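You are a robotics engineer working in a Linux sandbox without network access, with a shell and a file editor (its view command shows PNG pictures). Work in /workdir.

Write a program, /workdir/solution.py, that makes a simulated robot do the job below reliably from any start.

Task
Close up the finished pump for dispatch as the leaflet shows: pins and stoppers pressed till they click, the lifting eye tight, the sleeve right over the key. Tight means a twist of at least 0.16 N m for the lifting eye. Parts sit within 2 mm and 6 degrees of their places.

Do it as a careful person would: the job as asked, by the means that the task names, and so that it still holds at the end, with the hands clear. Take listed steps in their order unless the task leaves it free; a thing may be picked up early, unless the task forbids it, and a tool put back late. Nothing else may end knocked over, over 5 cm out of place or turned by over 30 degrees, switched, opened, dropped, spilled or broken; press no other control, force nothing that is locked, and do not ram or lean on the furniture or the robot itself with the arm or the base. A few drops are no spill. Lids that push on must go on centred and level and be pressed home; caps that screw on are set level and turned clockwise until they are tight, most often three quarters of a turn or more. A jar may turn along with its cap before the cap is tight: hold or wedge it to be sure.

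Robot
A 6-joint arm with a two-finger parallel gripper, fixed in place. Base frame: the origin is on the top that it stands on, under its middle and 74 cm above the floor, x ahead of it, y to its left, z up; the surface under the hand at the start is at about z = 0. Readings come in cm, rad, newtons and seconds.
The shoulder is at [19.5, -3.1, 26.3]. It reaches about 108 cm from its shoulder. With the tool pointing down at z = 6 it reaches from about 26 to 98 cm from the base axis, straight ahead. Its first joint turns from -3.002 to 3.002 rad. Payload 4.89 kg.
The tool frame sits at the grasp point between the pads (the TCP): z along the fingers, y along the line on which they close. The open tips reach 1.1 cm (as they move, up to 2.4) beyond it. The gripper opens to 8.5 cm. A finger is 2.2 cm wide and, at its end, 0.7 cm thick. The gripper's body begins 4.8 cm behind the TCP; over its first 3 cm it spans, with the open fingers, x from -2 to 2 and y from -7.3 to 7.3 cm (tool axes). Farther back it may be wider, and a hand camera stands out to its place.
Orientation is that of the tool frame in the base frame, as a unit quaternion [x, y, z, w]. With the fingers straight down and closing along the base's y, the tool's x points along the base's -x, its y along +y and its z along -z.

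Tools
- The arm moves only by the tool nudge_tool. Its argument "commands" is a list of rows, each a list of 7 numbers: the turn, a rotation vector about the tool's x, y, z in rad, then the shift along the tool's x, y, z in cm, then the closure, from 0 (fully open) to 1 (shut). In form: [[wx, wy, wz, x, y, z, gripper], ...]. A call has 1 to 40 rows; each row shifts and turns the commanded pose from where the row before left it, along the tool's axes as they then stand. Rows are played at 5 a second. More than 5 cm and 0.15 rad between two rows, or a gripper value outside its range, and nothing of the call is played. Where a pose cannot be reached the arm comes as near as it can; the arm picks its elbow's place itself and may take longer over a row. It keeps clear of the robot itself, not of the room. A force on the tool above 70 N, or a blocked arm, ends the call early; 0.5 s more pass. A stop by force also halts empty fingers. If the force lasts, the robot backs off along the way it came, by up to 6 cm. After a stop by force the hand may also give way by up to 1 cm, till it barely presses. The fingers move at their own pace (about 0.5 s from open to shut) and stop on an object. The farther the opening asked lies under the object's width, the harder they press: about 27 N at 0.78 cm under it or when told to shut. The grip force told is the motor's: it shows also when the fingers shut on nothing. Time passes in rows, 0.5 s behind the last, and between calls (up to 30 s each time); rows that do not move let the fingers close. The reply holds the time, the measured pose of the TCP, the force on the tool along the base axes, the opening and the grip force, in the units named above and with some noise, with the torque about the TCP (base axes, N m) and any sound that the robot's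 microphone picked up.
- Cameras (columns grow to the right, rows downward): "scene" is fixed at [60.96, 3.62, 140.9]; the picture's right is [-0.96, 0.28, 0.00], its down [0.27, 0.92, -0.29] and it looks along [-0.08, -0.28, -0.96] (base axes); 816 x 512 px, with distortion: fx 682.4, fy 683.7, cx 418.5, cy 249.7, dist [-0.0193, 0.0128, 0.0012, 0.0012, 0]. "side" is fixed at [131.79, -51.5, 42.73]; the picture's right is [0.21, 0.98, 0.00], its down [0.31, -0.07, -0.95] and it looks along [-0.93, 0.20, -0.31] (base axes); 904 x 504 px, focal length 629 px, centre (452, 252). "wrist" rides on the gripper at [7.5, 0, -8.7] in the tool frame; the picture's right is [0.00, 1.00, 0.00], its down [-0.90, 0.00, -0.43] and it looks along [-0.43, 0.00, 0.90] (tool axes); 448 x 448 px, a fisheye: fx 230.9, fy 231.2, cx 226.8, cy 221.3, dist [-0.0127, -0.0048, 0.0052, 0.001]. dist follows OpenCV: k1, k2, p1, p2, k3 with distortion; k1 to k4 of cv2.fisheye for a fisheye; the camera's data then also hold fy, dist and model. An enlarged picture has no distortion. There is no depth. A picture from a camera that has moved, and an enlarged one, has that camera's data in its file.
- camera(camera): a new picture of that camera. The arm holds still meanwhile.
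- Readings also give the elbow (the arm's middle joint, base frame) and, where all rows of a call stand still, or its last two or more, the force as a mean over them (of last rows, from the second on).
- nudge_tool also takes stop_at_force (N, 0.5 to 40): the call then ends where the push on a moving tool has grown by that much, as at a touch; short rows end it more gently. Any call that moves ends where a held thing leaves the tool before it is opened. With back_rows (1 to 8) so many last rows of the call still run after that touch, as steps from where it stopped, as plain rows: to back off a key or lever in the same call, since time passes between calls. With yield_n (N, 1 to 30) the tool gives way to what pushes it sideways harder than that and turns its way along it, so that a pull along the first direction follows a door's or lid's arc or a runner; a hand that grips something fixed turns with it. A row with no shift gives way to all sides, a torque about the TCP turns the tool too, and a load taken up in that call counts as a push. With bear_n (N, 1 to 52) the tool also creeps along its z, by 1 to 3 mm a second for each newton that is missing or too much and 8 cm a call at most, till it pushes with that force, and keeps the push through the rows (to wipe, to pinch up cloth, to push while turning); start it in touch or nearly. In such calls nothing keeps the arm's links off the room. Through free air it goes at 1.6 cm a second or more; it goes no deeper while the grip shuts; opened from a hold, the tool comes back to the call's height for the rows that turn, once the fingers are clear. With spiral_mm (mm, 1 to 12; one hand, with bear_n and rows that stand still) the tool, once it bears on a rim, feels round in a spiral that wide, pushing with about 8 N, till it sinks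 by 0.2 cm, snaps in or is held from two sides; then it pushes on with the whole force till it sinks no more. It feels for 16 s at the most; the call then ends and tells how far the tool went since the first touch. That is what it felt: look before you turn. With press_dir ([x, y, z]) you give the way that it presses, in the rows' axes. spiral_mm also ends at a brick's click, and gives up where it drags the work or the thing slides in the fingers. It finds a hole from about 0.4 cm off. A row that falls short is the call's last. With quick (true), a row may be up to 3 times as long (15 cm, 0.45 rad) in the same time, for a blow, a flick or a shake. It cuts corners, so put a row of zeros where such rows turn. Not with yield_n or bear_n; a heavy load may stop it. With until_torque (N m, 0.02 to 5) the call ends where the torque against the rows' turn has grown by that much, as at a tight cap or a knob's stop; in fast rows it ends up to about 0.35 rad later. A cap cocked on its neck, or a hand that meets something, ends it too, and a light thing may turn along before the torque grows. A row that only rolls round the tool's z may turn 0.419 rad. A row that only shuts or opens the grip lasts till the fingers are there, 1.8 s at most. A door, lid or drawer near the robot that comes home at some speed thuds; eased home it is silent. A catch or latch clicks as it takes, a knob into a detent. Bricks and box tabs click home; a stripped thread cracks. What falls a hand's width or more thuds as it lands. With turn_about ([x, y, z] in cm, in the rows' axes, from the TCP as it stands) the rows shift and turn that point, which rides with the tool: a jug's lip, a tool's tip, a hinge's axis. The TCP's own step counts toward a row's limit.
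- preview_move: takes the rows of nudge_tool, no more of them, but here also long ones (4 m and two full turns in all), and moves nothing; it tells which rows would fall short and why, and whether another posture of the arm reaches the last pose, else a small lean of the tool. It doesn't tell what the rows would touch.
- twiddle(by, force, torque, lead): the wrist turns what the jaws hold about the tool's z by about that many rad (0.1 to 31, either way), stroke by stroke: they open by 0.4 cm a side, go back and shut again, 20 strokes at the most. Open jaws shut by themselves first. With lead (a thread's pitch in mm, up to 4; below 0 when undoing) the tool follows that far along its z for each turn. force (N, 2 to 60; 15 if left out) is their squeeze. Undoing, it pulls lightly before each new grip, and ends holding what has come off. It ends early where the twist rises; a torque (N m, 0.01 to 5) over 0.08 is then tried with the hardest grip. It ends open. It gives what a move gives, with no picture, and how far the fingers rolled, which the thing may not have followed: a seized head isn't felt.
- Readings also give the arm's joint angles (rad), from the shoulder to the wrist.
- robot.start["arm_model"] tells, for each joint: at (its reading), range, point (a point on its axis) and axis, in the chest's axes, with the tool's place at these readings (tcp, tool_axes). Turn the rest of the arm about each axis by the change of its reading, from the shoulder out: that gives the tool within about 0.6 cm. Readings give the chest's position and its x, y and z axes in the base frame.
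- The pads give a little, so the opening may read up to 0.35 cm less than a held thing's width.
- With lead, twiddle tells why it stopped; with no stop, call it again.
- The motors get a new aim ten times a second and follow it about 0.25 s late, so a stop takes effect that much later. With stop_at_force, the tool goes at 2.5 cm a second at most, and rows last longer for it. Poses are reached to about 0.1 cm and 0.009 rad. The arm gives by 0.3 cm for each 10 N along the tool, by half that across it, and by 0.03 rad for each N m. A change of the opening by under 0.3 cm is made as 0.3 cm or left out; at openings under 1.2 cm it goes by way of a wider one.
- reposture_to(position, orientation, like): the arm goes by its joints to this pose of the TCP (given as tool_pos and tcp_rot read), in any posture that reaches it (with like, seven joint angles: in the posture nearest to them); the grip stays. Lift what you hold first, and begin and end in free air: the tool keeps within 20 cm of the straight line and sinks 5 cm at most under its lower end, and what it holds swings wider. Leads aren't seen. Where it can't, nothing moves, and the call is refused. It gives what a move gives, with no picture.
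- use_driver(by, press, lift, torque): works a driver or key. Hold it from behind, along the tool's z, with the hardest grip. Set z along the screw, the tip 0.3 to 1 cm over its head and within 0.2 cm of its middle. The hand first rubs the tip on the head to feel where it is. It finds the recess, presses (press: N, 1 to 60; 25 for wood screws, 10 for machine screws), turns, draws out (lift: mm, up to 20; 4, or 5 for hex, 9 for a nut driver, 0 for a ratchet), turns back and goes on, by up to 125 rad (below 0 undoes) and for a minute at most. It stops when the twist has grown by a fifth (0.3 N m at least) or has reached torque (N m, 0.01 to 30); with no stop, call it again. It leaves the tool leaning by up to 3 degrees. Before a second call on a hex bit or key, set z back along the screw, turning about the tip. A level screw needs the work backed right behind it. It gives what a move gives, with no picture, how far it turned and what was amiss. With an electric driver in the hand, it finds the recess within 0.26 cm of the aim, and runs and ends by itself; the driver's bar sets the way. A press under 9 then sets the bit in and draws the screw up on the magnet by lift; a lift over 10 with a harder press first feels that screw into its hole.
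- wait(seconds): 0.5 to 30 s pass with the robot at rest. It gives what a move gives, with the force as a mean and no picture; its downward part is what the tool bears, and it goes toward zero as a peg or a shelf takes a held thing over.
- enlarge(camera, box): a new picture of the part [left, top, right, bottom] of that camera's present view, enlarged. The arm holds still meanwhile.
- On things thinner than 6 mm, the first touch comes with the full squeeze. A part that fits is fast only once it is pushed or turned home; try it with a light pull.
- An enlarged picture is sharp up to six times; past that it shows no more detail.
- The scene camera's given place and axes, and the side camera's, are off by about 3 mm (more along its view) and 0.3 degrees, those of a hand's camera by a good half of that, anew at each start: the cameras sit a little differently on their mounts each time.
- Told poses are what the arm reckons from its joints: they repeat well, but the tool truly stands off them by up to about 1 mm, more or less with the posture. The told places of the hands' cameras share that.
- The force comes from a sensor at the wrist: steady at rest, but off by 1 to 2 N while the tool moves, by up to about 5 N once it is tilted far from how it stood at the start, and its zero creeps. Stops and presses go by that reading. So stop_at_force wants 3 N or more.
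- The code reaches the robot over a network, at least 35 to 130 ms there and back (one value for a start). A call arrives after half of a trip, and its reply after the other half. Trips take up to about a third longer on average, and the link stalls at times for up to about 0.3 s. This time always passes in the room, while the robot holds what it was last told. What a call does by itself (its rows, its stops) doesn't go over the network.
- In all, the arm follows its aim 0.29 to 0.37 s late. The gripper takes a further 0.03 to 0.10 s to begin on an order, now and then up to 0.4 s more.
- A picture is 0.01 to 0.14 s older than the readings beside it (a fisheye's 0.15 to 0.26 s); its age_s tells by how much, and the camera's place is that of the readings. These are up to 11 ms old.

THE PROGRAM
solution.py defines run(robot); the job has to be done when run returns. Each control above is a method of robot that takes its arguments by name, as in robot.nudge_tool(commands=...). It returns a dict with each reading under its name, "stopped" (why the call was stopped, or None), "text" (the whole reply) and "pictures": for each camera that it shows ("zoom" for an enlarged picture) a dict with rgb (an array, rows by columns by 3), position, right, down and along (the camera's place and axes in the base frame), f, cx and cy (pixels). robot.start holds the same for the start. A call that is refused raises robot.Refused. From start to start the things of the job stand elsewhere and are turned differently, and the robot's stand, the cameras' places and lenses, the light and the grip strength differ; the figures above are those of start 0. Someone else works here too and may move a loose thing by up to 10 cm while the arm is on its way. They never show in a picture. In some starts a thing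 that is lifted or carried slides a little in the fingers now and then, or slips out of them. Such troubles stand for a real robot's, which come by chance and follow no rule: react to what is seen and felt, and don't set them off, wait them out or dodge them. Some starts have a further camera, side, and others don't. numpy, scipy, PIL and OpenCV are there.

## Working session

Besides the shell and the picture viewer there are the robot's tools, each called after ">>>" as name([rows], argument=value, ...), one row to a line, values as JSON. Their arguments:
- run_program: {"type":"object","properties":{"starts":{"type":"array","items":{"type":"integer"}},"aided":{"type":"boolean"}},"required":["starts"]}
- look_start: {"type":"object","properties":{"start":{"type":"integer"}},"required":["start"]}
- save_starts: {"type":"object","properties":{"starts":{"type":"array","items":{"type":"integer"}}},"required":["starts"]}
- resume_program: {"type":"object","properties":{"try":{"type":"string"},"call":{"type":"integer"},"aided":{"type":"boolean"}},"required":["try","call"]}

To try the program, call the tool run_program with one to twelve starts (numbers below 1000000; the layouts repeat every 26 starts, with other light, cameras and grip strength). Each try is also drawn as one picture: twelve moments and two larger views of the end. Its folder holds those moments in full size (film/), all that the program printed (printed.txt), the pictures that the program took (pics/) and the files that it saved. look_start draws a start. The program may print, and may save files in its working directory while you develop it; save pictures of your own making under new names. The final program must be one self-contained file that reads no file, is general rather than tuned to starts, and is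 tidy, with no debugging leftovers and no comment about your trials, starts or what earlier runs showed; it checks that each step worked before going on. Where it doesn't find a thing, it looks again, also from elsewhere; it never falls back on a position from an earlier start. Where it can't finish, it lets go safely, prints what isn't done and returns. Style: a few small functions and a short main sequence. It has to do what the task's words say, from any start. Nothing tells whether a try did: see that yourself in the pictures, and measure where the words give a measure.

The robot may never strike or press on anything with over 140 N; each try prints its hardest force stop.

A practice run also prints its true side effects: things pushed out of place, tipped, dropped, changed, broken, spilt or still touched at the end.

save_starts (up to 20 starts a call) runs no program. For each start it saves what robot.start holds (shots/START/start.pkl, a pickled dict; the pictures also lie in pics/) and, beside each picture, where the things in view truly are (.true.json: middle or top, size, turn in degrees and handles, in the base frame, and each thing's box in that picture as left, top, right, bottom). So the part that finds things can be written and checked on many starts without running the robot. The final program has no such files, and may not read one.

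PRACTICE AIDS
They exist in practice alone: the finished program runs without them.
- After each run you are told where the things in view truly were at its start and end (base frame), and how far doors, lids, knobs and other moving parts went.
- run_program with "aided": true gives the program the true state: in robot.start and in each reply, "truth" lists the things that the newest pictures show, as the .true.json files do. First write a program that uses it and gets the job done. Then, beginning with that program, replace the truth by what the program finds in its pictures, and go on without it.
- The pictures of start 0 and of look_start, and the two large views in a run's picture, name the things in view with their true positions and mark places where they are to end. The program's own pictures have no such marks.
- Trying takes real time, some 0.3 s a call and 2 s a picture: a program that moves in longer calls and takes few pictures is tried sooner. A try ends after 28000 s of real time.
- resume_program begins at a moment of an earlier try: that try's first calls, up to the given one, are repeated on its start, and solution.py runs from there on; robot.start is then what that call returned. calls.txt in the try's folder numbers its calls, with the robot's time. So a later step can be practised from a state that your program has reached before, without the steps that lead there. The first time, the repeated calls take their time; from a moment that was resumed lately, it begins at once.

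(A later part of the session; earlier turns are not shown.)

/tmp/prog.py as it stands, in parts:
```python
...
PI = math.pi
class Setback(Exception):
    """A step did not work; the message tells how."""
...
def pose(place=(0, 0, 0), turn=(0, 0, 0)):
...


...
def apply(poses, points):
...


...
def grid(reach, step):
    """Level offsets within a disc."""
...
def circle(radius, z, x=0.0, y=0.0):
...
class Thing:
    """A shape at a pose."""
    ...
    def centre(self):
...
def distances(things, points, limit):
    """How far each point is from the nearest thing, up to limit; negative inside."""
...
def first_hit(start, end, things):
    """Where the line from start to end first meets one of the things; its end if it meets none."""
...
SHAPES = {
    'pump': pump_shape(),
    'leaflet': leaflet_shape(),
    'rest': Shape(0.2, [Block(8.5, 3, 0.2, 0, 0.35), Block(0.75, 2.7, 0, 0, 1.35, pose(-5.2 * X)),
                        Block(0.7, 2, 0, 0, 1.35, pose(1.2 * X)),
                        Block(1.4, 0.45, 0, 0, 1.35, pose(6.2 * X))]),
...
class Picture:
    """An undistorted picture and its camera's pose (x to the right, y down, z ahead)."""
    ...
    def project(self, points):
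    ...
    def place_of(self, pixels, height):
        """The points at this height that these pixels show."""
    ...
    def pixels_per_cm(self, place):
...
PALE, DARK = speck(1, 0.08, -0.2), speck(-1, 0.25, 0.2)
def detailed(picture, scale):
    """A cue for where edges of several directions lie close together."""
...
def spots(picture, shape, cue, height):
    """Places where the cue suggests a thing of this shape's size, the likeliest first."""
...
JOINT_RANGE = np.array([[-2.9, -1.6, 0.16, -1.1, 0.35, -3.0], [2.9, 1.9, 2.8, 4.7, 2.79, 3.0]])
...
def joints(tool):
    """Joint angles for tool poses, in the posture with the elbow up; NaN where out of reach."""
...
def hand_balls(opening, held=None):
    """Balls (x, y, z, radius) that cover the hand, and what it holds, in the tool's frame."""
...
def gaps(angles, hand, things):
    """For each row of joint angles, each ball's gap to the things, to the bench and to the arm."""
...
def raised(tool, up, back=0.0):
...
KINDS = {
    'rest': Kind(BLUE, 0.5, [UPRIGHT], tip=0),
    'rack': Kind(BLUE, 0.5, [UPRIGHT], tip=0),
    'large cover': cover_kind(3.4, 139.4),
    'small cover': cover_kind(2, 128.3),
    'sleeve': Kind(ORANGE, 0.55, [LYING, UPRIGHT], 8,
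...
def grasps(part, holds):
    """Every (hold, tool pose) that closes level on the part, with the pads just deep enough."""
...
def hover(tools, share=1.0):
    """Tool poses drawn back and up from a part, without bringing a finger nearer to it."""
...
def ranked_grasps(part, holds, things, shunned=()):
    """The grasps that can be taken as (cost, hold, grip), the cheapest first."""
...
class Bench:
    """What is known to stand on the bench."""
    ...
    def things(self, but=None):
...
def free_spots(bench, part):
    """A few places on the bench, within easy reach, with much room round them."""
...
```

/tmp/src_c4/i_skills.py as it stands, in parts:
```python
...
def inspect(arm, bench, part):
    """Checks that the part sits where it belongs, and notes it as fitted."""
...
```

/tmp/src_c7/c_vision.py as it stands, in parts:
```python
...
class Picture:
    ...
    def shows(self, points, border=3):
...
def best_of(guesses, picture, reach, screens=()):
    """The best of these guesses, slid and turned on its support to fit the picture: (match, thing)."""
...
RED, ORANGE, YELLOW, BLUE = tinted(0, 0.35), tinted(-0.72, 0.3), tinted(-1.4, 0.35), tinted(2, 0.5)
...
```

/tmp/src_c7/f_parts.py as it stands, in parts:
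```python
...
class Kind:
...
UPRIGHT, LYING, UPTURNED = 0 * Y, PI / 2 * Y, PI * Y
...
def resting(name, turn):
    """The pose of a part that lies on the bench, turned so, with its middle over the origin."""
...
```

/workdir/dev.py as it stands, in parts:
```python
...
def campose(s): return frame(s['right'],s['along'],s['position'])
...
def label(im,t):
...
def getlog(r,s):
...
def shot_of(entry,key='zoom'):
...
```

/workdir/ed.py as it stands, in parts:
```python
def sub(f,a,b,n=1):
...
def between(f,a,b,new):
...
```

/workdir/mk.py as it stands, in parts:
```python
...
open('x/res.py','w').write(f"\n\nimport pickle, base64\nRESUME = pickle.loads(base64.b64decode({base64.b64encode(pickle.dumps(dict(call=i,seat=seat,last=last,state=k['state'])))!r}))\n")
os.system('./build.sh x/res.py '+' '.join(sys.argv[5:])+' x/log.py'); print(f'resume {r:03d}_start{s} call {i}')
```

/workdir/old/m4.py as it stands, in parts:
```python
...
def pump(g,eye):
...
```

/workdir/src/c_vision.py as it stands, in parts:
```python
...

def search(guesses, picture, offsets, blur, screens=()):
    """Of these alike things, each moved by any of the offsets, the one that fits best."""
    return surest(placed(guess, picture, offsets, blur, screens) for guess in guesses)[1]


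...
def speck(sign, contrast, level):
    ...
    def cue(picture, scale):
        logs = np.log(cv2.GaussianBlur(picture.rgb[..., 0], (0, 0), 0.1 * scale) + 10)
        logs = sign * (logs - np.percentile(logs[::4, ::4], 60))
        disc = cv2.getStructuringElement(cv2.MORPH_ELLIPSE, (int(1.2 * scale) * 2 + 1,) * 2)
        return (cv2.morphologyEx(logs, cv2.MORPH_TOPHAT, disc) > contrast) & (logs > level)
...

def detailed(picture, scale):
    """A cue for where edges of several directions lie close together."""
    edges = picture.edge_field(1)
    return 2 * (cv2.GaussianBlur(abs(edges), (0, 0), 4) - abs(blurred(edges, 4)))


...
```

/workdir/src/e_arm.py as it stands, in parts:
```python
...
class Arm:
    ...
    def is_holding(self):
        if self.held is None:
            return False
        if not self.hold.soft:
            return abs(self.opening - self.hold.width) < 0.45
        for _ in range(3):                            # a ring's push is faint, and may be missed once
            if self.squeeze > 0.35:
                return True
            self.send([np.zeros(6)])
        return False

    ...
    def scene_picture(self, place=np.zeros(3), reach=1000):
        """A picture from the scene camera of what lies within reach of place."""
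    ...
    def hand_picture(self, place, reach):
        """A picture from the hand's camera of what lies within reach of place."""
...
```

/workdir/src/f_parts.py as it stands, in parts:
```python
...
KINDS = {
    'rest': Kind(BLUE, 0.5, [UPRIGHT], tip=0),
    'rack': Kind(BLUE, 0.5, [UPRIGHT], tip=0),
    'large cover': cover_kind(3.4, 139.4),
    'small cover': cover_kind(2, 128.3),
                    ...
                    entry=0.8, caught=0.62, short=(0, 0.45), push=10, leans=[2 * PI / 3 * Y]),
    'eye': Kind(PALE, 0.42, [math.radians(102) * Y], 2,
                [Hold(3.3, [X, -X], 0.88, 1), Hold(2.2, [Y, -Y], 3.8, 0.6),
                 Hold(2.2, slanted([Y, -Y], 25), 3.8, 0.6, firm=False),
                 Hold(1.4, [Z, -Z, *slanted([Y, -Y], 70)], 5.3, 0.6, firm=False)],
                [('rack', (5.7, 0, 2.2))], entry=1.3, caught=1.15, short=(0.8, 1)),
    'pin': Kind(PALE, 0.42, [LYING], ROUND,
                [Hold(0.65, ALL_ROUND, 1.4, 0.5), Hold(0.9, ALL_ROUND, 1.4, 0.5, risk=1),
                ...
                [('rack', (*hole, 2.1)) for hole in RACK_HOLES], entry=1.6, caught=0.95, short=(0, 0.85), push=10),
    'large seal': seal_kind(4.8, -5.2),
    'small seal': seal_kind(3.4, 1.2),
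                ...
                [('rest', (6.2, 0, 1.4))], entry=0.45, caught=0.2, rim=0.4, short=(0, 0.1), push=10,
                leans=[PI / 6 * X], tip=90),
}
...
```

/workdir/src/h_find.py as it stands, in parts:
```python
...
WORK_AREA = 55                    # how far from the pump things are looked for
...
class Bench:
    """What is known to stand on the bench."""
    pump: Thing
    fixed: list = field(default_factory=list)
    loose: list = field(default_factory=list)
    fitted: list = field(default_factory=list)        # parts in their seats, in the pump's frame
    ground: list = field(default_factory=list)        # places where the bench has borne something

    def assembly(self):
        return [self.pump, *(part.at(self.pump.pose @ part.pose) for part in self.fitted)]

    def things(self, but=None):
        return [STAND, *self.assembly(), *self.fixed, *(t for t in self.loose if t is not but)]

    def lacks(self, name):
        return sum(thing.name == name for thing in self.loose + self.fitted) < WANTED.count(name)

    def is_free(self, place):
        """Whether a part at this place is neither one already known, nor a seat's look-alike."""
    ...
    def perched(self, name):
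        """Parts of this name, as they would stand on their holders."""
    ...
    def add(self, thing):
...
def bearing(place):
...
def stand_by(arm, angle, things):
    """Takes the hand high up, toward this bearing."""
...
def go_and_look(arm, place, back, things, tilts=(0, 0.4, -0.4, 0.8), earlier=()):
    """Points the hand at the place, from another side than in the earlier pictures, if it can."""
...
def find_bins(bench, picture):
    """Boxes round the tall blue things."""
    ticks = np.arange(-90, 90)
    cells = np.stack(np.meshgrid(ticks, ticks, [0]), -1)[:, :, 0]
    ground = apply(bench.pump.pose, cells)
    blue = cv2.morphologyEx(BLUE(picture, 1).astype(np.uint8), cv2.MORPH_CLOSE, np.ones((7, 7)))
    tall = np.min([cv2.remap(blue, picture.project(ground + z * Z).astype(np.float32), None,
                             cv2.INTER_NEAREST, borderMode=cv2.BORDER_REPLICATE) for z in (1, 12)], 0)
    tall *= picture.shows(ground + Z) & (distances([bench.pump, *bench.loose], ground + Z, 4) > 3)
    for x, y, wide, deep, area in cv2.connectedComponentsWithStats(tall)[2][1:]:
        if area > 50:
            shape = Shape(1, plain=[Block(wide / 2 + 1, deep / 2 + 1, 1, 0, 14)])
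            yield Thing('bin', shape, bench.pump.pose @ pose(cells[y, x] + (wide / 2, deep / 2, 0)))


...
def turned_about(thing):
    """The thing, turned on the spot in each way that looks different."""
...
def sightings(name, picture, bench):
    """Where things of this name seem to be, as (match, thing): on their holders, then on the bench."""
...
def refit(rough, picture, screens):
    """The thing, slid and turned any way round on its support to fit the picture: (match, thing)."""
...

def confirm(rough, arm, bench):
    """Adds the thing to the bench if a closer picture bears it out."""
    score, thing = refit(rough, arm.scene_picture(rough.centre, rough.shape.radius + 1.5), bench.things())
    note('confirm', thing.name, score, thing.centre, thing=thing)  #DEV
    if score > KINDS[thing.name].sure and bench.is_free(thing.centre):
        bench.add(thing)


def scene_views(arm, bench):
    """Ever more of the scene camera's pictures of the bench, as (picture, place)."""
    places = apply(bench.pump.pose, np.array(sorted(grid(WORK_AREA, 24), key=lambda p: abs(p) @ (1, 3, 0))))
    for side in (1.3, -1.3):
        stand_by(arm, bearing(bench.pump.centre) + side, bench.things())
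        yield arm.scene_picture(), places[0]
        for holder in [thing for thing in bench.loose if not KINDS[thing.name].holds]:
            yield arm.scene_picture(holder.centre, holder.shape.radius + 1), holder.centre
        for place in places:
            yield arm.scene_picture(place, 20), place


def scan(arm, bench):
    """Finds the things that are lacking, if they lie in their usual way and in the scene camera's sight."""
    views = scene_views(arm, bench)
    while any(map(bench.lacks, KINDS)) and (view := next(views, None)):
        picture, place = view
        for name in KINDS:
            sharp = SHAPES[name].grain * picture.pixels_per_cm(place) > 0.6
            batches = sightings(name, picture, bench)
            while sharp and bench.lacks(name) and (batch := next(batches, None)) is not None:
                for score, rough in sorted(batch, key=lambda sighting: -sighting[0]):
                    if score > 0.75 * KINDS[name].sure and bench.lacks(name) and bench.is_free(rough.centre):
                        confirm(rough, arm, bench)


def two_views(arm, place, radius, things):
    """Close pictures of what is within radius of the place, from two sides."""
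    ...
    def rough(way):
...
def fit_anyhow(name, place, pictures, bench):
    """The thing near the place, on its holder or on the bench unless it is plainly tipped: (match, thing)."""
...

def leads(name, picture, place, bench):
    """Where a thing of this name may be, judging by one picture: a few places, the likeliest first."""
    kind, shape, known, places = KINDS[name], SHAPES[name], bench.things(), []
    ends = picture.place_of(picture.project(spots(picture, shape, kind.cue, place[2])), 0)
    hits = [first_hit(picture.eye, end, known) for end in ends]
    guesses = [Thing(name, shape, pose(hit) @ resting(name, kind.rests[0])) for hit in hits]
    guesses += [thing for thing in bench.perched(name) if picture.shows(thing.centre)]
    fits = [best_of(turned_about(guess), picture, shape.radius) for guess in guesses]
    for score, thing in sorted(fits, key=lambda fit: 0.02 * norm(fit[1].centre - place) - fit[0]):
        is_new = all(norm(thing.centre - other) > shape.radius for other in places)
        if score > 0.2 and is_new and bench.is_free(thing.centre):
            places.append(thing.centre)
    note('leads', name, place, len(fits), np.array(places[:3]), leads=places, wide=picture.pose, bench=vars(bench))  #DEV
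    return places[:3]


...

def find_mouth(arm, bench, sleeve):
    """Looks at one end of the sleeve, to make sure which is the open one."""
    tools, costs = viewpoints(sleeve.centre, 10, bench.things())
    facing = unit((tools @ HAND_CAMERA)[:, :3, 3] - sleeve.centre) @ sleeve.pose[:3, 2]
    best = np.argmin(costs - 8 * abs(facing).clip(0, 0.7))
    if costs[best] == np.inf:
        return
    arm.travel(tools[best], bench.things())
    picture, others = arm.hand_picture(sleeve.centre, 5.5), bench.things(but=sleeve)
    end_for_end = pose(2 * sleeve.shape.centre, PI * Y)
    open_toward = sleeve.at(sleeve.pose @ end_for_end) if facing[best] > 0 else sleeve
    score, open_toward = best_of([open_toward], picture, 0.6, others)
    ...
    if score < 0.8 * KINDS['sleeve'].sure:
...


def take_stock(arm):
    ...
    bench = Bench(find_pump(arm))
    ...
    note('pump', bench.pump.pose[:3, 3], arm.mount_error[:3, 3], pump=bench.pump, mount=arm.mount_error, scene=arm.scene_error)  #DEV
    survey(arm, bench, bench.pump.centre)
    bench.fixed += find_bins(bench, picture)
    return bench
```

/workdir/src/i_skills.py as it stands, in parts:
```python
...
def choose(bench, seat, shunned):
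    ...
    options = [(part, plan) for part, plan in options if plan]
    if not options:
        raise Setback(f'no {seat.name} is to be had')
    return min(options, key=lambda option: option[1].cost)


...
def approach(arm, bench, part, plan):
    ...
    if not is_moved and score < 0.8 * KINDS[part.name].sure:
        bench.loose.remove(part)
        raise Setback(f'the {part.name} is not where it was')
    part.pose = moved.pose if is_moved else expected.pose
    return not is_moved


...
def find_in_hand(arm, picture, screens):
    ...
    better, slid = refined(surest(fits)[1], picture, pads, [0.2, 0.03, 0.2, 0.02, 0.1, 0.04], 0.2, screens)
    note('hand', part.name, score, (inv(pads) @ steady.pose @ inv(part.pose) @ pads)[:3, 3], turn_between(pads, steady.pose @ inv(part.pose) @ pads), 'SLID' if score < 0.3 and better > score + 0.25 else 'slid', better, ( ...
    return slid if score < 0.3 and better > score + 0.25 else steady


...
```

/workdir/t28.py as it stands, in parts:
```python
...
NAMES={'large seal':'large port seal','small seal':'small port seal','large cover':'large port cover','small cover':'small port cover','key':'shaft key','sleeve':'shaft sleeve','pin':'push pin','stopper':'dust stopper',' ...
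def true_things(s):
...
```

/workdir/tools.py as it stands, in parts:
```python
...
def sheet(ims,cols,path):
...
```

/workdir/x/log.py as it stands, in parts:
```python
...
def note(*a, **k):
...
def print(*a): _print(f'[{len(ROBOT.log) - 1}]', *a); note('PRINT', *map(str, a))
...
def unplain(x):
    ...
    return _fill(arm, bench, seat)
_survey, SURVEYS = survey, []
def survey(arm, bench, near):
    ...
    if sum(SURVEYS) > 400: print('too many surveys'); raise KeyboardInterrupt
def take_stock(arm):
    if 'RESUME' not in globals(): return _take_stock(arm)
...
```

```bash
cd /workdir; export OPENBLAS_NUM_THREADS=1; grep -h " hand " runs/028_*/notes.txt | awk '{n=($3=="large"||$3=="small")?$3$4:$3; s=($3=="large"||$3=="small")?$5:$4; print n,s}' | sort | awk '{a[$1]=a[$1]" "$2} END{for(k in a) print k,a[k]}'; grep -h gripped runs/02[4-8]_*/notes.txt | grep True | awk '{print $5,$3}' | sort -n | uniq | awk '{a[$1]=a[$1]" "$2} END{for(k in a) print k":",a[k]}'; cat > t29.py <<'EOF'
from vw import *
L,N=getlog(28,38); N=unplain(N)
st=[k['state'] for i,a,k in N if 'state' in k and a[1]==9][0]; b=Bench(**st['bench'])
for t in b.loose+b.fixed: print(t.name,t.centre.round(1))
part=[t for t in b.loose if t.name=='pin'][0]; things=b.things(but=part); print(part.pose, b.pump.pose)
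for hold in KINDS['pin'].holds:
    G=list(grasps(part,[hold])); R=ranked_grasps(part,[hold],things); print(hold.width,len(G),len(R),[round(r[0],1) for r in R[:5]])
    for _,tool in G:
        a=joints(tool); 
        if np.isnan(a).any(): print('  nan'); continue
        out=[]
        for T in (tool,hover(tool),raised(tool,3.5)):
            a=joints(T); g=gaps(a,hand_balls(hold.wide),things); out.append('th %.1f(%d) be %.1f arm %.1f rng %.1f'%(g[0].min(),g[0].argmin(),g[1].min(),g[2].min(),np.minimum(a-JOINT_RANGE[0],JOINT_RANGE[1]-a).min()))
        if hold is KINDS['pin'].holds[0] or hold is KINDS['pin'].holds[3] and abs(tool[:3,1]@part.pose[:3,2])>0.99 and tool[:3,1]@part.pose[:3,2]>0: print('  ',tool[:3,2].round(2),tool[:3,0].round(1),' | '.join(out))
print(free_spots(b,part))
EOF
python t29.py
```

```text
key  0.5 0.57 0.6
smallseal  0.47 0.82 0.83 0.86
largeseal  0.65 0.7 0.71 0.74
smallcover  0.77 0.79 0.8 0.83
stopper  0.67 0.68 0.68 0.71 0.71 0.77
pin  -0.16 0.42 0.44 0.44 0.45 0.46 0.47 0.48 0.48 0.51 0.54 0.55 0.56 0.56 0.58 0.62 0.65 0.65 0.65 0.73 0.77 0.78 0.81 0.82
sleeve  0.66 0.71 0.76
largecover  0.82 0.84 0.85 0.89
eye  0.49 0.58 0.63
3.4:  2.23 2.27 2.32 2.33 2.36 2.39 2.4 2.44 2.45 2.48 2.49 2.52 2.55 2.59 2.6 2.64
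1.96:  1.92 1.95 1.96 1.97 1.99 2.0
1.4:  0.6 1.0 1.35 1.36 1.37 1.39 1.4 1.41 1.44
3.8:  2.97 3.16 3.53 3.55 3.56 3.57 3.75 3.76 3.77 3.8 3.81 4.28
2.85:  2.79 2.81 2.85
5.3:  4.48 4.73 5.21
4.8:  3.19 3.2 3.24 3.25 3.26 3.32 3.45 3.48
1:  0.99 1.0 1.01
2:  1.91 1.92 1.93 1.99 2.0 2.01
5:  4.99 5.0 5.01
rest [61.4  1.1  0.7]
rack [31.6 -0.6  1. ]
sleeve [ 84.1 -20.1   2.5]
key [55.2  0.5  1.9]
stopper [34.  -8.2  1.1]
eye [26.  -0.7  3.6]
stopper [ 38.7 -19.6   1.1]
pin [ 81.9 -44.3   0.7]
leaflet [ 60.  -46.2  13. ]
bin [111.1 -55.4   7. ]
bin [ 15.6 -54.1   7. ]
[[  0.      0.331   0.944  82.117]
 [ -0.      0.944  -0.331 -44.404]
 [ -1.      0.      0.      0.7  ]
 [  0.      0.      0.      1.   ]] [[ -1.      0.002   0.     59.959]
 [ -0.002  -1.     -0.    -10.503]
 [  0.     -0.      1.      0.01 ]
 [  0.      0.      0.      1.   ]]
1.4 26 0 []
   [ 0.  0. -1.] [-0.9  0.3  0. ] th -3.9(106) be 0.2 arm 6.4 rng 0.5 | th 0.9(75) be 7.2 arm 6.4 rng 0.4 | th -1.9(106) be 3.7 arm 6.4 rng 0.5
   [ 0.  0. -1.] [ 0.9 -0.3  0. ] th -3.9(106) be 0.2 arm 6.4 rng 0.2 | th 0.9(2) be 7.2 arm 6.4 rng 0.2 | th -1.9(106) be 3.7 arm 6.4 rng 0.2
   [ 0.24 -0.09 -0.97] [-0.9  0.3 -0.3] th -5.1(106) be 0.2 arm 6.3 rng 0.8 | th -1.5(106) be 7.1 arm 6.3 rng 0.9 | th -3.5(106) be 3.7 arm 6.3 rng 0.8
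  nan
  nan
   [ 0.24 -0.09 -0.97] [ 0.9 -0.3  0.3] th -5.1(106) be 0.2 arm 6.3 rng 0.2 | th -1.5(106) be 7.1 arm 6.3 rng 0.2 | th -3.5(106) be 3.7 arm 6.3 rng 0.2
   [ 0.47 -0.17 -0.87] [-0.8  0.3 -0.5] th -7.3(106) be 0.2 arm 6.1 rng 0.8 | th -4.2(106) be 6.7 arm 6.1 rng 1.0 | th -5.7(106) be 3.7 arm 6.1 rng 0.9
  nan
  nan
   [ 0.47 -0.17 -0.87] [ 0.8 -0.3  0.5] th -7.3(106) be 0.2 arm 6.1 rng 0.2 | th -4.2(106) be 6.7 arm 6.1 rng 0.2 | th -5.7(106) be 3.7 arm 6.1 rng 0.2
   [ 0.58 -0.2  -0.79] [-0.7  0.3 -0.6] th -6.2(120) be 0.2 arm 6.0 rng 0.8 | th -5.8(106) be 6.4 arm 6.0 rng 0.9 | th -7.2(106) be 3.7 arm 6.1 rng 0.9
  nan
  nan
   [ 0.58 -0.2  -0.79] [ 0.7 -0.3  0.6] th -6.2(120) be 0.2 arm 6.0 rng 0.2 | th -5.8(106) be 6.4 arm 6.0 rng 0.2 | th -7.2(106) be 3.7 arm 6.1 rng 0.2
   [ 0.67 -0.23 -0.71] [-0.7  0.2 -0.7] th -7.7(120) be 0.2 arm 5.8 rng 0.8 | th -7.1(106) be 6.0 arm 5.8 rng 0.9 | th -6.1(120) be 3.7 arm 5.9 rng 0.8
  nan
  nan
   [ 0.67 -0.23 -0.71] [ 0.7 -0.2  0.7] th -7.7(120) be 0.2 arm 5.8 rng 0.2 | th -7.1(106) be 6.0 arm 5.8 rng 0.2 | th -6.1(120) be 3.7 arm 5.9 rng 0.2
   [ 0.75 -0.26 -0.6 ] [-0.6  0.2 -0.8] th -7.0(120) be -0.7 arm 5.3 rng 0.7 | th -6.8(120) be 4.7 arm 5.2 rng 0.9 | th -8.0(120) be 2.8 arm 5.4 rng 0.8
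  nan
  nan
   [ 0.75 -0.26 -0.6 ] [ 0.6 -0.2  0.8] th -7.0(120) be 0.2 arm 5.3 rng 0.1 | th -6.8(120) be 5.6 arm 5.2 rng 0.1 | th -8.0(120) be 3.7 arm 5.4 rng 0.1
   [ 0.82 -0.29 -0.5 ] [-0.5  0.2 -0.9] th -8.1(119) be -2.4 arm 4.7 rng 0.7 | th -7.7(120) be 2.6 arm 4.6 rng 0.8 | th -6.9(119) be 1.1 arm 4.8 rng 0.7
  nan
  nan
   [ 0.82 -0.29 -0.5 ] [ 0.5 -0.2  0.9] th -8.1(119) be 0.2 arm 4.7 rng 0.1 | th -7.7(120) be 5.2 arm 4.6 rng 0.1 | th -6.9(119) be 3.7 arm 4.8 rng 0.1
1.4 26 0 []
  nan
  nan
  nan
  nan
  nan
  nan
  nan
  nan
  nan
  nan
  nan
  nan
1.6 52 0 []
  nan
  nan
  nan
  nan
  nan
  nan
  nan
  nan
  nan
  nan
  nan
  nan
  nan
  nan
  nan
  nan
  nan
  nan
  nan
  nan
  nan
  nan
  nan
  nan
2.85 78 0 []
   [ 0.  0. -1.] [0.3 0.9 0. ] th -3.9(106) be 0.2 arm 6.4 rng 0.5 | th 1.1(106) be 7.2 arm 6.4 rng 0.5 | th -1.9(106) be 3.7 arm 6.4 rng 0.5
   [-0.09 -0.24 -0.97] [ 0.3  0.9 -0.3] th -0.4(59) be 0.2 arm 6.0 rng 0.6 | th 1.1(38) be 7.1 arm 6.0 rng 0.6 | th 0.4(50) be 3.7 arm 6.0 rng 0.6
   [ 0.09  0.24 -0.97] [0.3 0.9 0.3] th -5.7(120) be 0.2 arm 6.1 rng 0.4 | th -1.3(96) be 7.1 arm 6.1 rng 0.3 | th -2.5(107) be 3.7 arm 6.1 rng 0.4
   [-0.17 -0.47 -0.87] [ 0.3  0.8 -0.5] th -0.5(52) be 0.2 arm 5.0 rng 0.6 | th -0.0(38) be 6.7 arm 5.0 rng 0.6 | th -0.1(39) be 3.7 arm 5.0 rng 0.6
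  nan
   [ 0.17  0.47 -0.87] [0.3 0.8 0.5] th -7.3(112) be 0.2 arm 5.8 rng 0.2 | th -3.5(103) be 6.7 arm 5.8 rng -0.0 | th -5.6(112) be 3.7 arm 5.8 rng 0.2
  nan
   [-0.2  -0.58 -0.79] [ 0.3  0.7 -0.6] th -0.5(53) be 0.2 arm 4.2 rng 0.6 | th -0.6(39) be 6.3 arm 4.2 rng 0.6 | th -0.5(39) be 3.7 arm 4.2 rng 0.6
  nan
  nan
  nan
  nan
   [-0.23 -0.67 -0.71] [ 0.2  0.7 -0.7] th -0.7(39) be 0.2 arm 3.5 rng 0.4 | th -0.6(35) be 6.0 arm 3.4 rng 0.4 | th -0.7(39) be 3.7 arm 3.5 rng 0.4
  nan
  nan
  nan
  nan
  nan
  nan
   [-0.26 -0.75 -0.6 ] [ 0.2  0.6 -0.8] th -1.0(39) be -0.7 arm 2.5 rng 0.3 | th -0.2(34) be 4.7 arm 2.5 rng 0.3 | th -1.0(39) be 2.8 arm 2.5 rng 0.3
  nan
  nan
  nan
  nan
  nan
  nan
   [-0.29 -0.82 -0.5 ] [ 0.2  0.5 -0.9] th -1.0(35) be -2.4 arm 1.4 rng 0.2 | th 0.1(33) be 2.6 arm 1.6 rng 0.2 | th -1.0(35) be 1.1 arm 1.4 rng 0.2
  nan
  nan
  nan
  nan
  nan
  nan
[array([ 71.995, -26.476,   0.   ]), array([ 59.99 , -24.502,   0.   ]), array([83.95 , -6.449,  0.   ]), array([ 78.008, -32.462,   0.   ])]
```

```bash
cd /workdir; export OPENBLAS_NUM_THREADS=1; cat > t30.py <<'EOF'
from vw import *
ims=[]
for r,s,want in [(28,39,(435,463,286)),(28,35,(298,))]:
  L,N=getlog(r,s)
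  for i,a,k in N:
    if 'wide' not in k or i not in want: continue
    name,place=a[1],a[2]; p=Picture(shot_of(L[i]),k['wide'])
    scale=p.pixels_per_cm(p.place_of(p.size[None]/2,place[2])[0])
    im=p.rgb.astype(np.uint8).copy()
    for q in p.project(spots(p,SHAPES[name],KINDS[name].cue,place[2])): cv2.circle(im,tuple(int(x) for x in q),5,(0,255,0),1)
    ims+=[label(im,f'{s} {i} {name}'),np.uint8(np.dstack([PALE(p,scale),DARK(p,scale),detailed(p,scale).clip(0,1)])*255)]
sheet(ims,4,'v/a.png')
EOF
python t30.py
```

```text
(no output)
```

View /workdir/v/a.png

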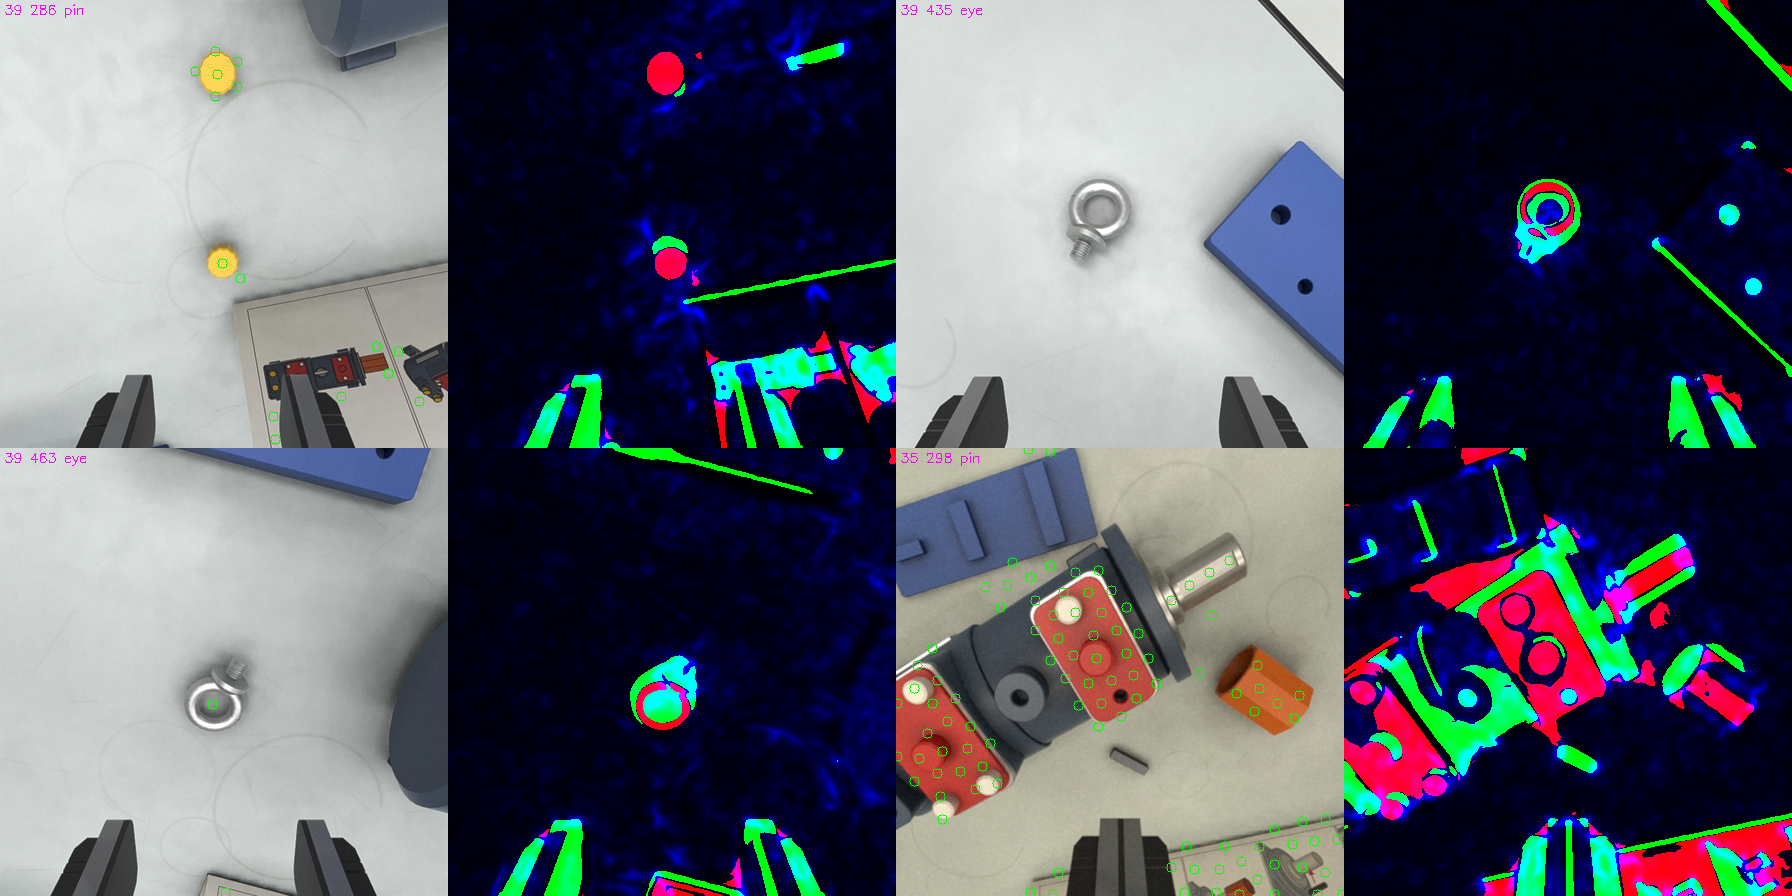

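```bash
cd /workdir; export OPENBLAS_NUM_THREADS=1; cat > /tmp/e.py <<'EOF'
from ed import *
sub('c_vision.py',"logs = np.log(cv2.GaussianBlur(picture.rgb[..., 0], (0, 0), 0.1 * scale) + 10)\n",
 "logs = np.log(cv2.GaussianBlur(sign * (sign * picture.rgb).min(2), (0, 0), 0.1 * scale) + 10)\n")
sub('c_vision.py','def detailed(','''def shiny(picture, scale):
    return PALE(picture, scale) | DARK(picture, scale)


def blue_areas(picture):
    return cv2.morphologyEx(np.uint8(BLUE(picture, 1)), cv2.MORPH_CLOSE, np.ones((7, 7)))


def blue_islet(picture, scale):
    """A cue for small blue areas that lie wholly in the picture, as no part of a bin does."""
    _, labels, boxes, _ = cv2.connectedComponentsWithStats(blue_areas(picture))
    within = ((boxes[:, :2] > 0) & (boxes[:, :2] + boxes[:, 2:4] < picture.size)).all(1)
    return (within & (boxes[:, 4] < 300 * scale ** 2))[labels]


def detailed(''')
sub('c_vision.py','def search(','''def distinct(sightings):
    """The things of these (match, thing), the surest first, leaving out repeats."""
    things = []
    for _, thing in sorted(sightings, key=lambda sighting: -sighting[0]):
        if all(norm(thing.centre - other.centre) > thing.shape.radius for other in things if other.name == thing.name):
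            things.append(thing)
    return things


def search(''')
sub('f_parts.py',"""    'rest': Kind(BLUE, 0.5, [UPRIGHT], tip=0),
    'rack': Kind(BLUE, 0.5, [UPRIGHT], tip=0),
""","""    'rack': Kind(blue_islet, 0.62, [UPRIGHT], tip=0),
    'rest': Kind(blue_islet, 0.45, [UPRIGHT], tip=0),
""")
sub('f_parts.py',"Kind(PALE, 0.42, [math.radians(102)","Kind(shiny, 0.42, [math.radians(102)")
sub('f_parts.py',"5.3, 0.6, firm=False)","5.3, 0.6, risk=3, firm=False)")
sub('f_parts.py',"Kind(PALE, 0.42, [LYING]","Kind(PALE, 0.5, [LYING]")
# seals and the key are looked for before the pins and the eye
s=open('src/f_parts.py').read()
i=s.index("    'large seal': seal_kind"); j=s.index("}\n",s.index("leans=[PI / 6 * X]")); block=s[i:j]; s=s[:i]+s[j:]
s=s.replace("    'eye': Kind(",block+"    'eye': Kind(",1); open('src/f_parts.py','w').write(s)
sub('h_find.py',"""has borne something
""","""has borne something
    hints: list = field(default_factory=list)         # (match, thing) that the scene camera left in doubt
    mistakes: list = field(default_factory=list)      # places where the scene camera is not to be trusted
""")
sub('h_find.py',"""    blue = cv2.morphologyEx(BLUE(picture, 1).astype(np.uint8), cv2.MORPH_CLOSE, np.ones((7, 7)))
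    tall = np.min([cv2.remap(blue, picture""","""    tall = np.min([cv2.remap(blue_areas(picture), picture""")
between('h_find.py','def confirm(','def scene_views(','''def confirm(rough, arm, bench):
    """Adds the thing to the bench if a closer picture bears it out; returns whether it did."""
    known, sure = bench.things(), KINDS[rough.name].sure
    score, thing = refit(rough, arm.scene_picture(rough.centre, rough.shape.radius + 1.5), known)
    points = apply(thing.pose, thing.shape.skin)
    stands_clear = distances(known, points[points[:, 2] < 0.4], 1).min(initial=1) > 0.5       # no mere corner
    is_trusted = stands_clear and all(norm(thing.centre - place) > 1 for place in bench.mistakes)
    note('confirm', thing.name, score, thing.centre, is_trusted, thing=thing)  #DEV
    if score > sure and is_trusted and bench.is_free(thing.centre):
        bench.add(thing)
    elif score > 0.5 * sure:
        bench.hints.append((score - 0.2 * (not is_trusted), thing))
    return thing in bench.loose


''')
sub('h_find.py',"""                for score, rough in sorted(batch, key=lambda sighting: -sighting[0]):
                    if score > 0.75 * KINDS[name].sure and bench.lacks(name) and bench.is_free(rough.centre):
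""","""                for rough in distinct(fit for fit in batch if fit[0] > 0.65 * KINDS[name].sure):
                    if bench.lacks(name) and bench.is_free(rough.centre):
""")
between('h_find.py','def leads(','def find_mouth(','''def inspect(arm, bench, guesses):
    """Looks closely at these guesses in turn, and adds the lacking things that are really there."""
    for guess in guesses:
        if bench.lacks(guess.name) and bench.is_free(guess.centre):
            pictures = two_views(arm, guess.centre, 1.5 * guess.shape.radius, bench.things())
            score, thing = fit_anyhow(guess.name, guess.centre, pictures, bench)
            for back, p in ((2, pictures[0]), (0, pictures[1])): note('locate', guess.name, score, thing.centre, thing.pose[:3, 2], thing=thing, lead=guess.centre, camera=p.pose, back=back, screens=p.screens[0].pose, w=arm.opening)  #DEV
            if score > KINDS[guess.name].sure and bench.is_free(thing.centre):
                bench.add(thing)


def locate(arm, bench, name, place):
    """Looks down with the hand's camera for a lacking thing that lies within some 12 cm of the place."""
    kind, shape, known = KINDS[name], SHAPES[name], bench.things()
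    if not bench.lacks(name) or not go_and_look(arm, place, 18, known, (0, 0.4, 0.8)):
        return
    picture = arm.hand_picture(place, 12)
    ends = picture.place_of(picture.project(spots(picture, shape, kind.cue, place[2])), 0)
    hits = [first_hit(picture.eye, end, known) for end in ends]
    guesses = [Thing(name, shape, pose(hit) @ resting(name, kind.rests[0])) for hit in hits]
    guesses += [thing for thing in bench.perched(name) if picture.shows(thing.centre)]
    fits = [best_of(turned_about(guess), picture, shape.radius) for guess in guesses]
    fits = [(score - 0.02 * norm(thing.centre - place), thing) for score, thing in fits
            if score > 0.2 and bench.is_free(thing.centre)]
    note('leads', name, place, len(guesses), [(round(s, 2), *t.centre.round()) for s, t in sorted(fits, key=lambda f: -f[0])[:1]], wide=picture.pose, bench=vars(bench))  #DEV
    inspect(arm, bench, distinct(fits)[:3])


def hunt(arm, bench, near):
    """Looks with the hand's camera for what is lacking: where there are hints, then from near outward."""
    hints, bench.hints = [hint for hint in bench.hints if bench.lacks(hint[1].name)], []
    inspect(arm, bench, distinct(hint for hint in hints if bench.is_free(hint[1].centre))[:8])
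    places = apply(bench.pump.pose, grid(WORK_AREA, 17))
    for place, name in itertools.product(sorted(places, key=lambda place: norm(place - near)), KINDS):
        locate(arm, bench, name, place)


def review(arm, bench, name, place):
    """Keeps what still lies as it did, and looks for the rest: first for this part, near this place."""
    stand_by(arm, bearing(bench.pump.centre) + 1.3, bench.things())
    earlier, bench.loose = bench.loose, []
    inspect(arm, bench, [thing for thing in earlier if not confirm(thing, arm, bench)])
    locate(arm, bench, name, place)
    scan(arm, bench)
    hunt(arm, bench, place)


''')
sub('h_find.py',"""    survey(arm, bench, bench.pump.centre)
    bench.fixed += find_bins(bench, picture)
""","""    scan(arm, bench)
    bench.fixed += find_bins(bench, picture)
    hunt(arm, bench, bench.pump.centre)
""")
sub('i_skills.py',"""    if not options:
        raise Setback(f'no {seat.name} is to be had')""","""    if not options:
        bench.mistakes += [part.centre for part in parts]
        raise Setback(f'no {seat.name} is to be had')""")
sub('i_skills.py',"""        bench.loose.remove(part)
        raise Setback(f'the {part.name} is not where""","""        bench.loose.remove(part)
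        bench.mistakes.append(part.centre)
        raise Setback(f'the {part.name} is not where""")
sub('i_skills.py',"""    return slid if score < 0.3 and better > score + 0.25 else steady
""","""    if max(score, better - 0.15) < 0.3:
        raise Setback(f'the {part.name} does not lie well in the fingers')
    return steady if score >= 0.3 else slid
""")
sub('i_skills.py',"'SLID' if score < 0.3 and better > score + 0.25 else","'SLID' if score < 0.3 else")
sub('e_arm.py',"abs(self.opening - self.hold.width) < 0.45","abs(self.opening - self.hold.width) < 0.22 + 0.06 * self.hold.width")
between('x/log.py','_survey, SURVEYS','def take_stock(','''_scan, _hunt, SURVEYS = scan, hunt, []
def scan(arm, bench):
    n = len(ROBOT.log); _scan(arm, bench); SURVEYS.append(len(ROBOT.log) - n)
    note('SCAN', SURVEYS[-1], 'lacks', [k for k in KINDS if bench.lacks(k)], round(time.process_time()))
def hunt(arm, bench, near):
    n = len(ROBOT.log); _hunt(arm, bench, near); SURVEYS.append(len(ROBOT.log) - n)
    note('SURVEY', SURVEYS[-1], 'lacks', [k for k in KINDS if bench.lacks(k)], round(time.process_time()))
    if sum(SURVEYS) > 400: print('too many surveys'); raise KeyboardInterrupt
''')
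EOF
python /tmp/e.py; cat > t31.py <<'EOF'
from t28 import *
for d in sorted(glob.glob('/workdir/runs/0*_start*')):
    r,s=int(d.split('/')[-1][:3]),int(d.split('start')[-1])
    if r<24 or r in(26,27): continue
    try: L,N=getlog(r,s)
    except Exception: continue
    N=unplain(N); T=true_things(s)
    i,a,k=[n for n in N if 'mount' in n[2]][0]; E=k['scene']; b=Bench(k['pump']); b.fixed=[[n for n in N if n[1][0]=='leaflet'][0][2]['thing']]
    end=[i for i,a,k in N if a[0]=='SURVEY'][0]; conf={i for i,a,k in N if a[0]=='confirm'}
    J=[j for j in range(i+1,end+1) if L[j][0]=='enlarge' and L[j][1]['camera']=='scene' and j not in conf]
    P=[Picture(sh:=shot_of(L[j]),E@campose(sh)) for j in J]; out=''
    for name in ('rack','rest'):
        B=sorted(list(sightings(name,P[0],b))[1],key=lambda x:-x[0]); D=distinct(B)
        out+=f' {name} '+' '.join('%.2f'%sc for sc,t in B if t in D)
        if B: b.add(B[0][1])
    out+=' bins '+str([(int(t.centre[0]),int(t.centre[1]),int(2*t.shape.blocks[0].half_x),int(2*t.shape.blocks[0].half_y)) for t in find_bins(b,P[0])])
    for name in ('pin','eye'):
        S=[spots(p,SHAPES[name],KINDS[name].cue,1) for p in P[3:]]; A=np.vstack(S) if S else np.zeros((1,3))
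        out+=f' {name} {len(A)//max(1,len(S))}: '+' '.join('%.1f'%norm(A[:,:2]-np.array(t['centre'])[:2],axis=1).min() for t in T if t['name']==NAMES[name] and t['centre'][2]<1.2)
    print(r,s,len(P),out)
EOF
python t31.py
```

```text
24 0 4  rack 0.86 0.27 0.16 rest 0.56 0.16 bins [(48, -101, 33, 18), (-23, -37, 38, 28)] pin 99: 0.4 0.6 0.6 eye 103: 21.9
24 12 4  rack 0.72 0.36 0.29 rest 0.63 0.26 0.13 bins [(109, -51, 41, 27), (13, -50, 33, 25)] pin 107: 0.5 0.4 0.5 0.3 0.6 eye 109: 
24 3 4  rack 0.93 0.34 0.18 rest 0.61 0.41 0.22 bins [(8, 47, 45, 28), (109, 43, 38, 20), (146, 43, 9, 13)] pin 112: 0.4 0.6 8.8 0.5 0.6 eye 96: 8.8
25 27 4  rack 0.93 0.28 0.20 0.17 rest 0.51 0.23 bins [(-31, 39, 10, 14), (6, 42, 39, 18), (103, 47, 38, 27)] pin 119: 0.3 0.6 0.7 0.4 0.6 eye 108: 7.5
25 28 48  rack 0.84 0.22 0.22 0.03 rest 0.57 0.43 0.25 bins [(52, 11, 37, 28)] pin 84: 0.2 0.3 eye 78: 0.2
25 30 8  rack 0.91 0.32 0.19 0.13 rest 0.66 0.40 0.03 bins [(40, -98, 18, 25), (-24, -38, 41, 32)] pin 66: 0.3 0.5 0.3 0.4 eye 74: 0.0
25 31 4  rack 0.89 0.36 0.22 0.20 0.18 rest 0.58 0.17 bins [(16, 30, 17, 15), (104, 39, 36, 31)] pin 128: 11.8 18.9 eye 115: 28.4
25 32 6  rack 0.93 0.33 0.16 rest 0.63 bins [(19, 32, 23, 29), (110, 33, 41, 33)] pin 79: 0.5 0.5 0.6 0.5 eye 77: 1.0
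25 33 4  rack 0.89 0.37 0.18 rest 0.60 0.23 bins [(6, 34, 40, 22), (104, 40, 38, 34), (-30, 32, 10, 14)] pin 84: 0.5 0.3 0.6 0.3 eye 92: 
28 34 4  rack 0.88 0.24 0.21 0.14 rest 0.57 0.10 -0.13 bins [(46, 31, 41, 33), (111, -35, 27, 30)] pin 126: 0.7 0.5 0.4 0.6 eye 120: 0.9
28 35 4  rack 0.85 0.32 0.23 0.20 rest 0.61 0.08 bins [(13, 33, 35, 30), (110, 34, 38, 31)] pin 123: 6.9 27.6 0.4 eye 114: 23.1
28 36 4  rack 0.92 0.35 0.27 0.23 rest 0.56 0.08 bins [(4, 43, 43, 31)] pin 128: 0.7 0.3 0.2 0.5 0.5 eye 125: 7.8
28 37 4  rack 0.81 0.27 0.26 0.19 rest 0.55 0.34 bins [(41, -116, 44, 28)] pin 111: 0.4 0.5 17.0 0.4 0.6 eye 101: 6.1
28 38 10  rack 0.86 0.28 0.24 0.12 rest 0.64 -0.00 bins [(110, -54, 42, 33), (14, -53, 31, 30)] pin 76: 0.2 0.2 0.2 0.8 0.6 eye 77: 
28 39 6  rack 0.93 0.35 0.22 0.19 0.16 rest 0.67 0.21 bins [(50, 14, 11, 16), (113, -39, 37, 30)] pin 102: 0.6 5.7 0.4 0.7 eye 93: 1.0
```

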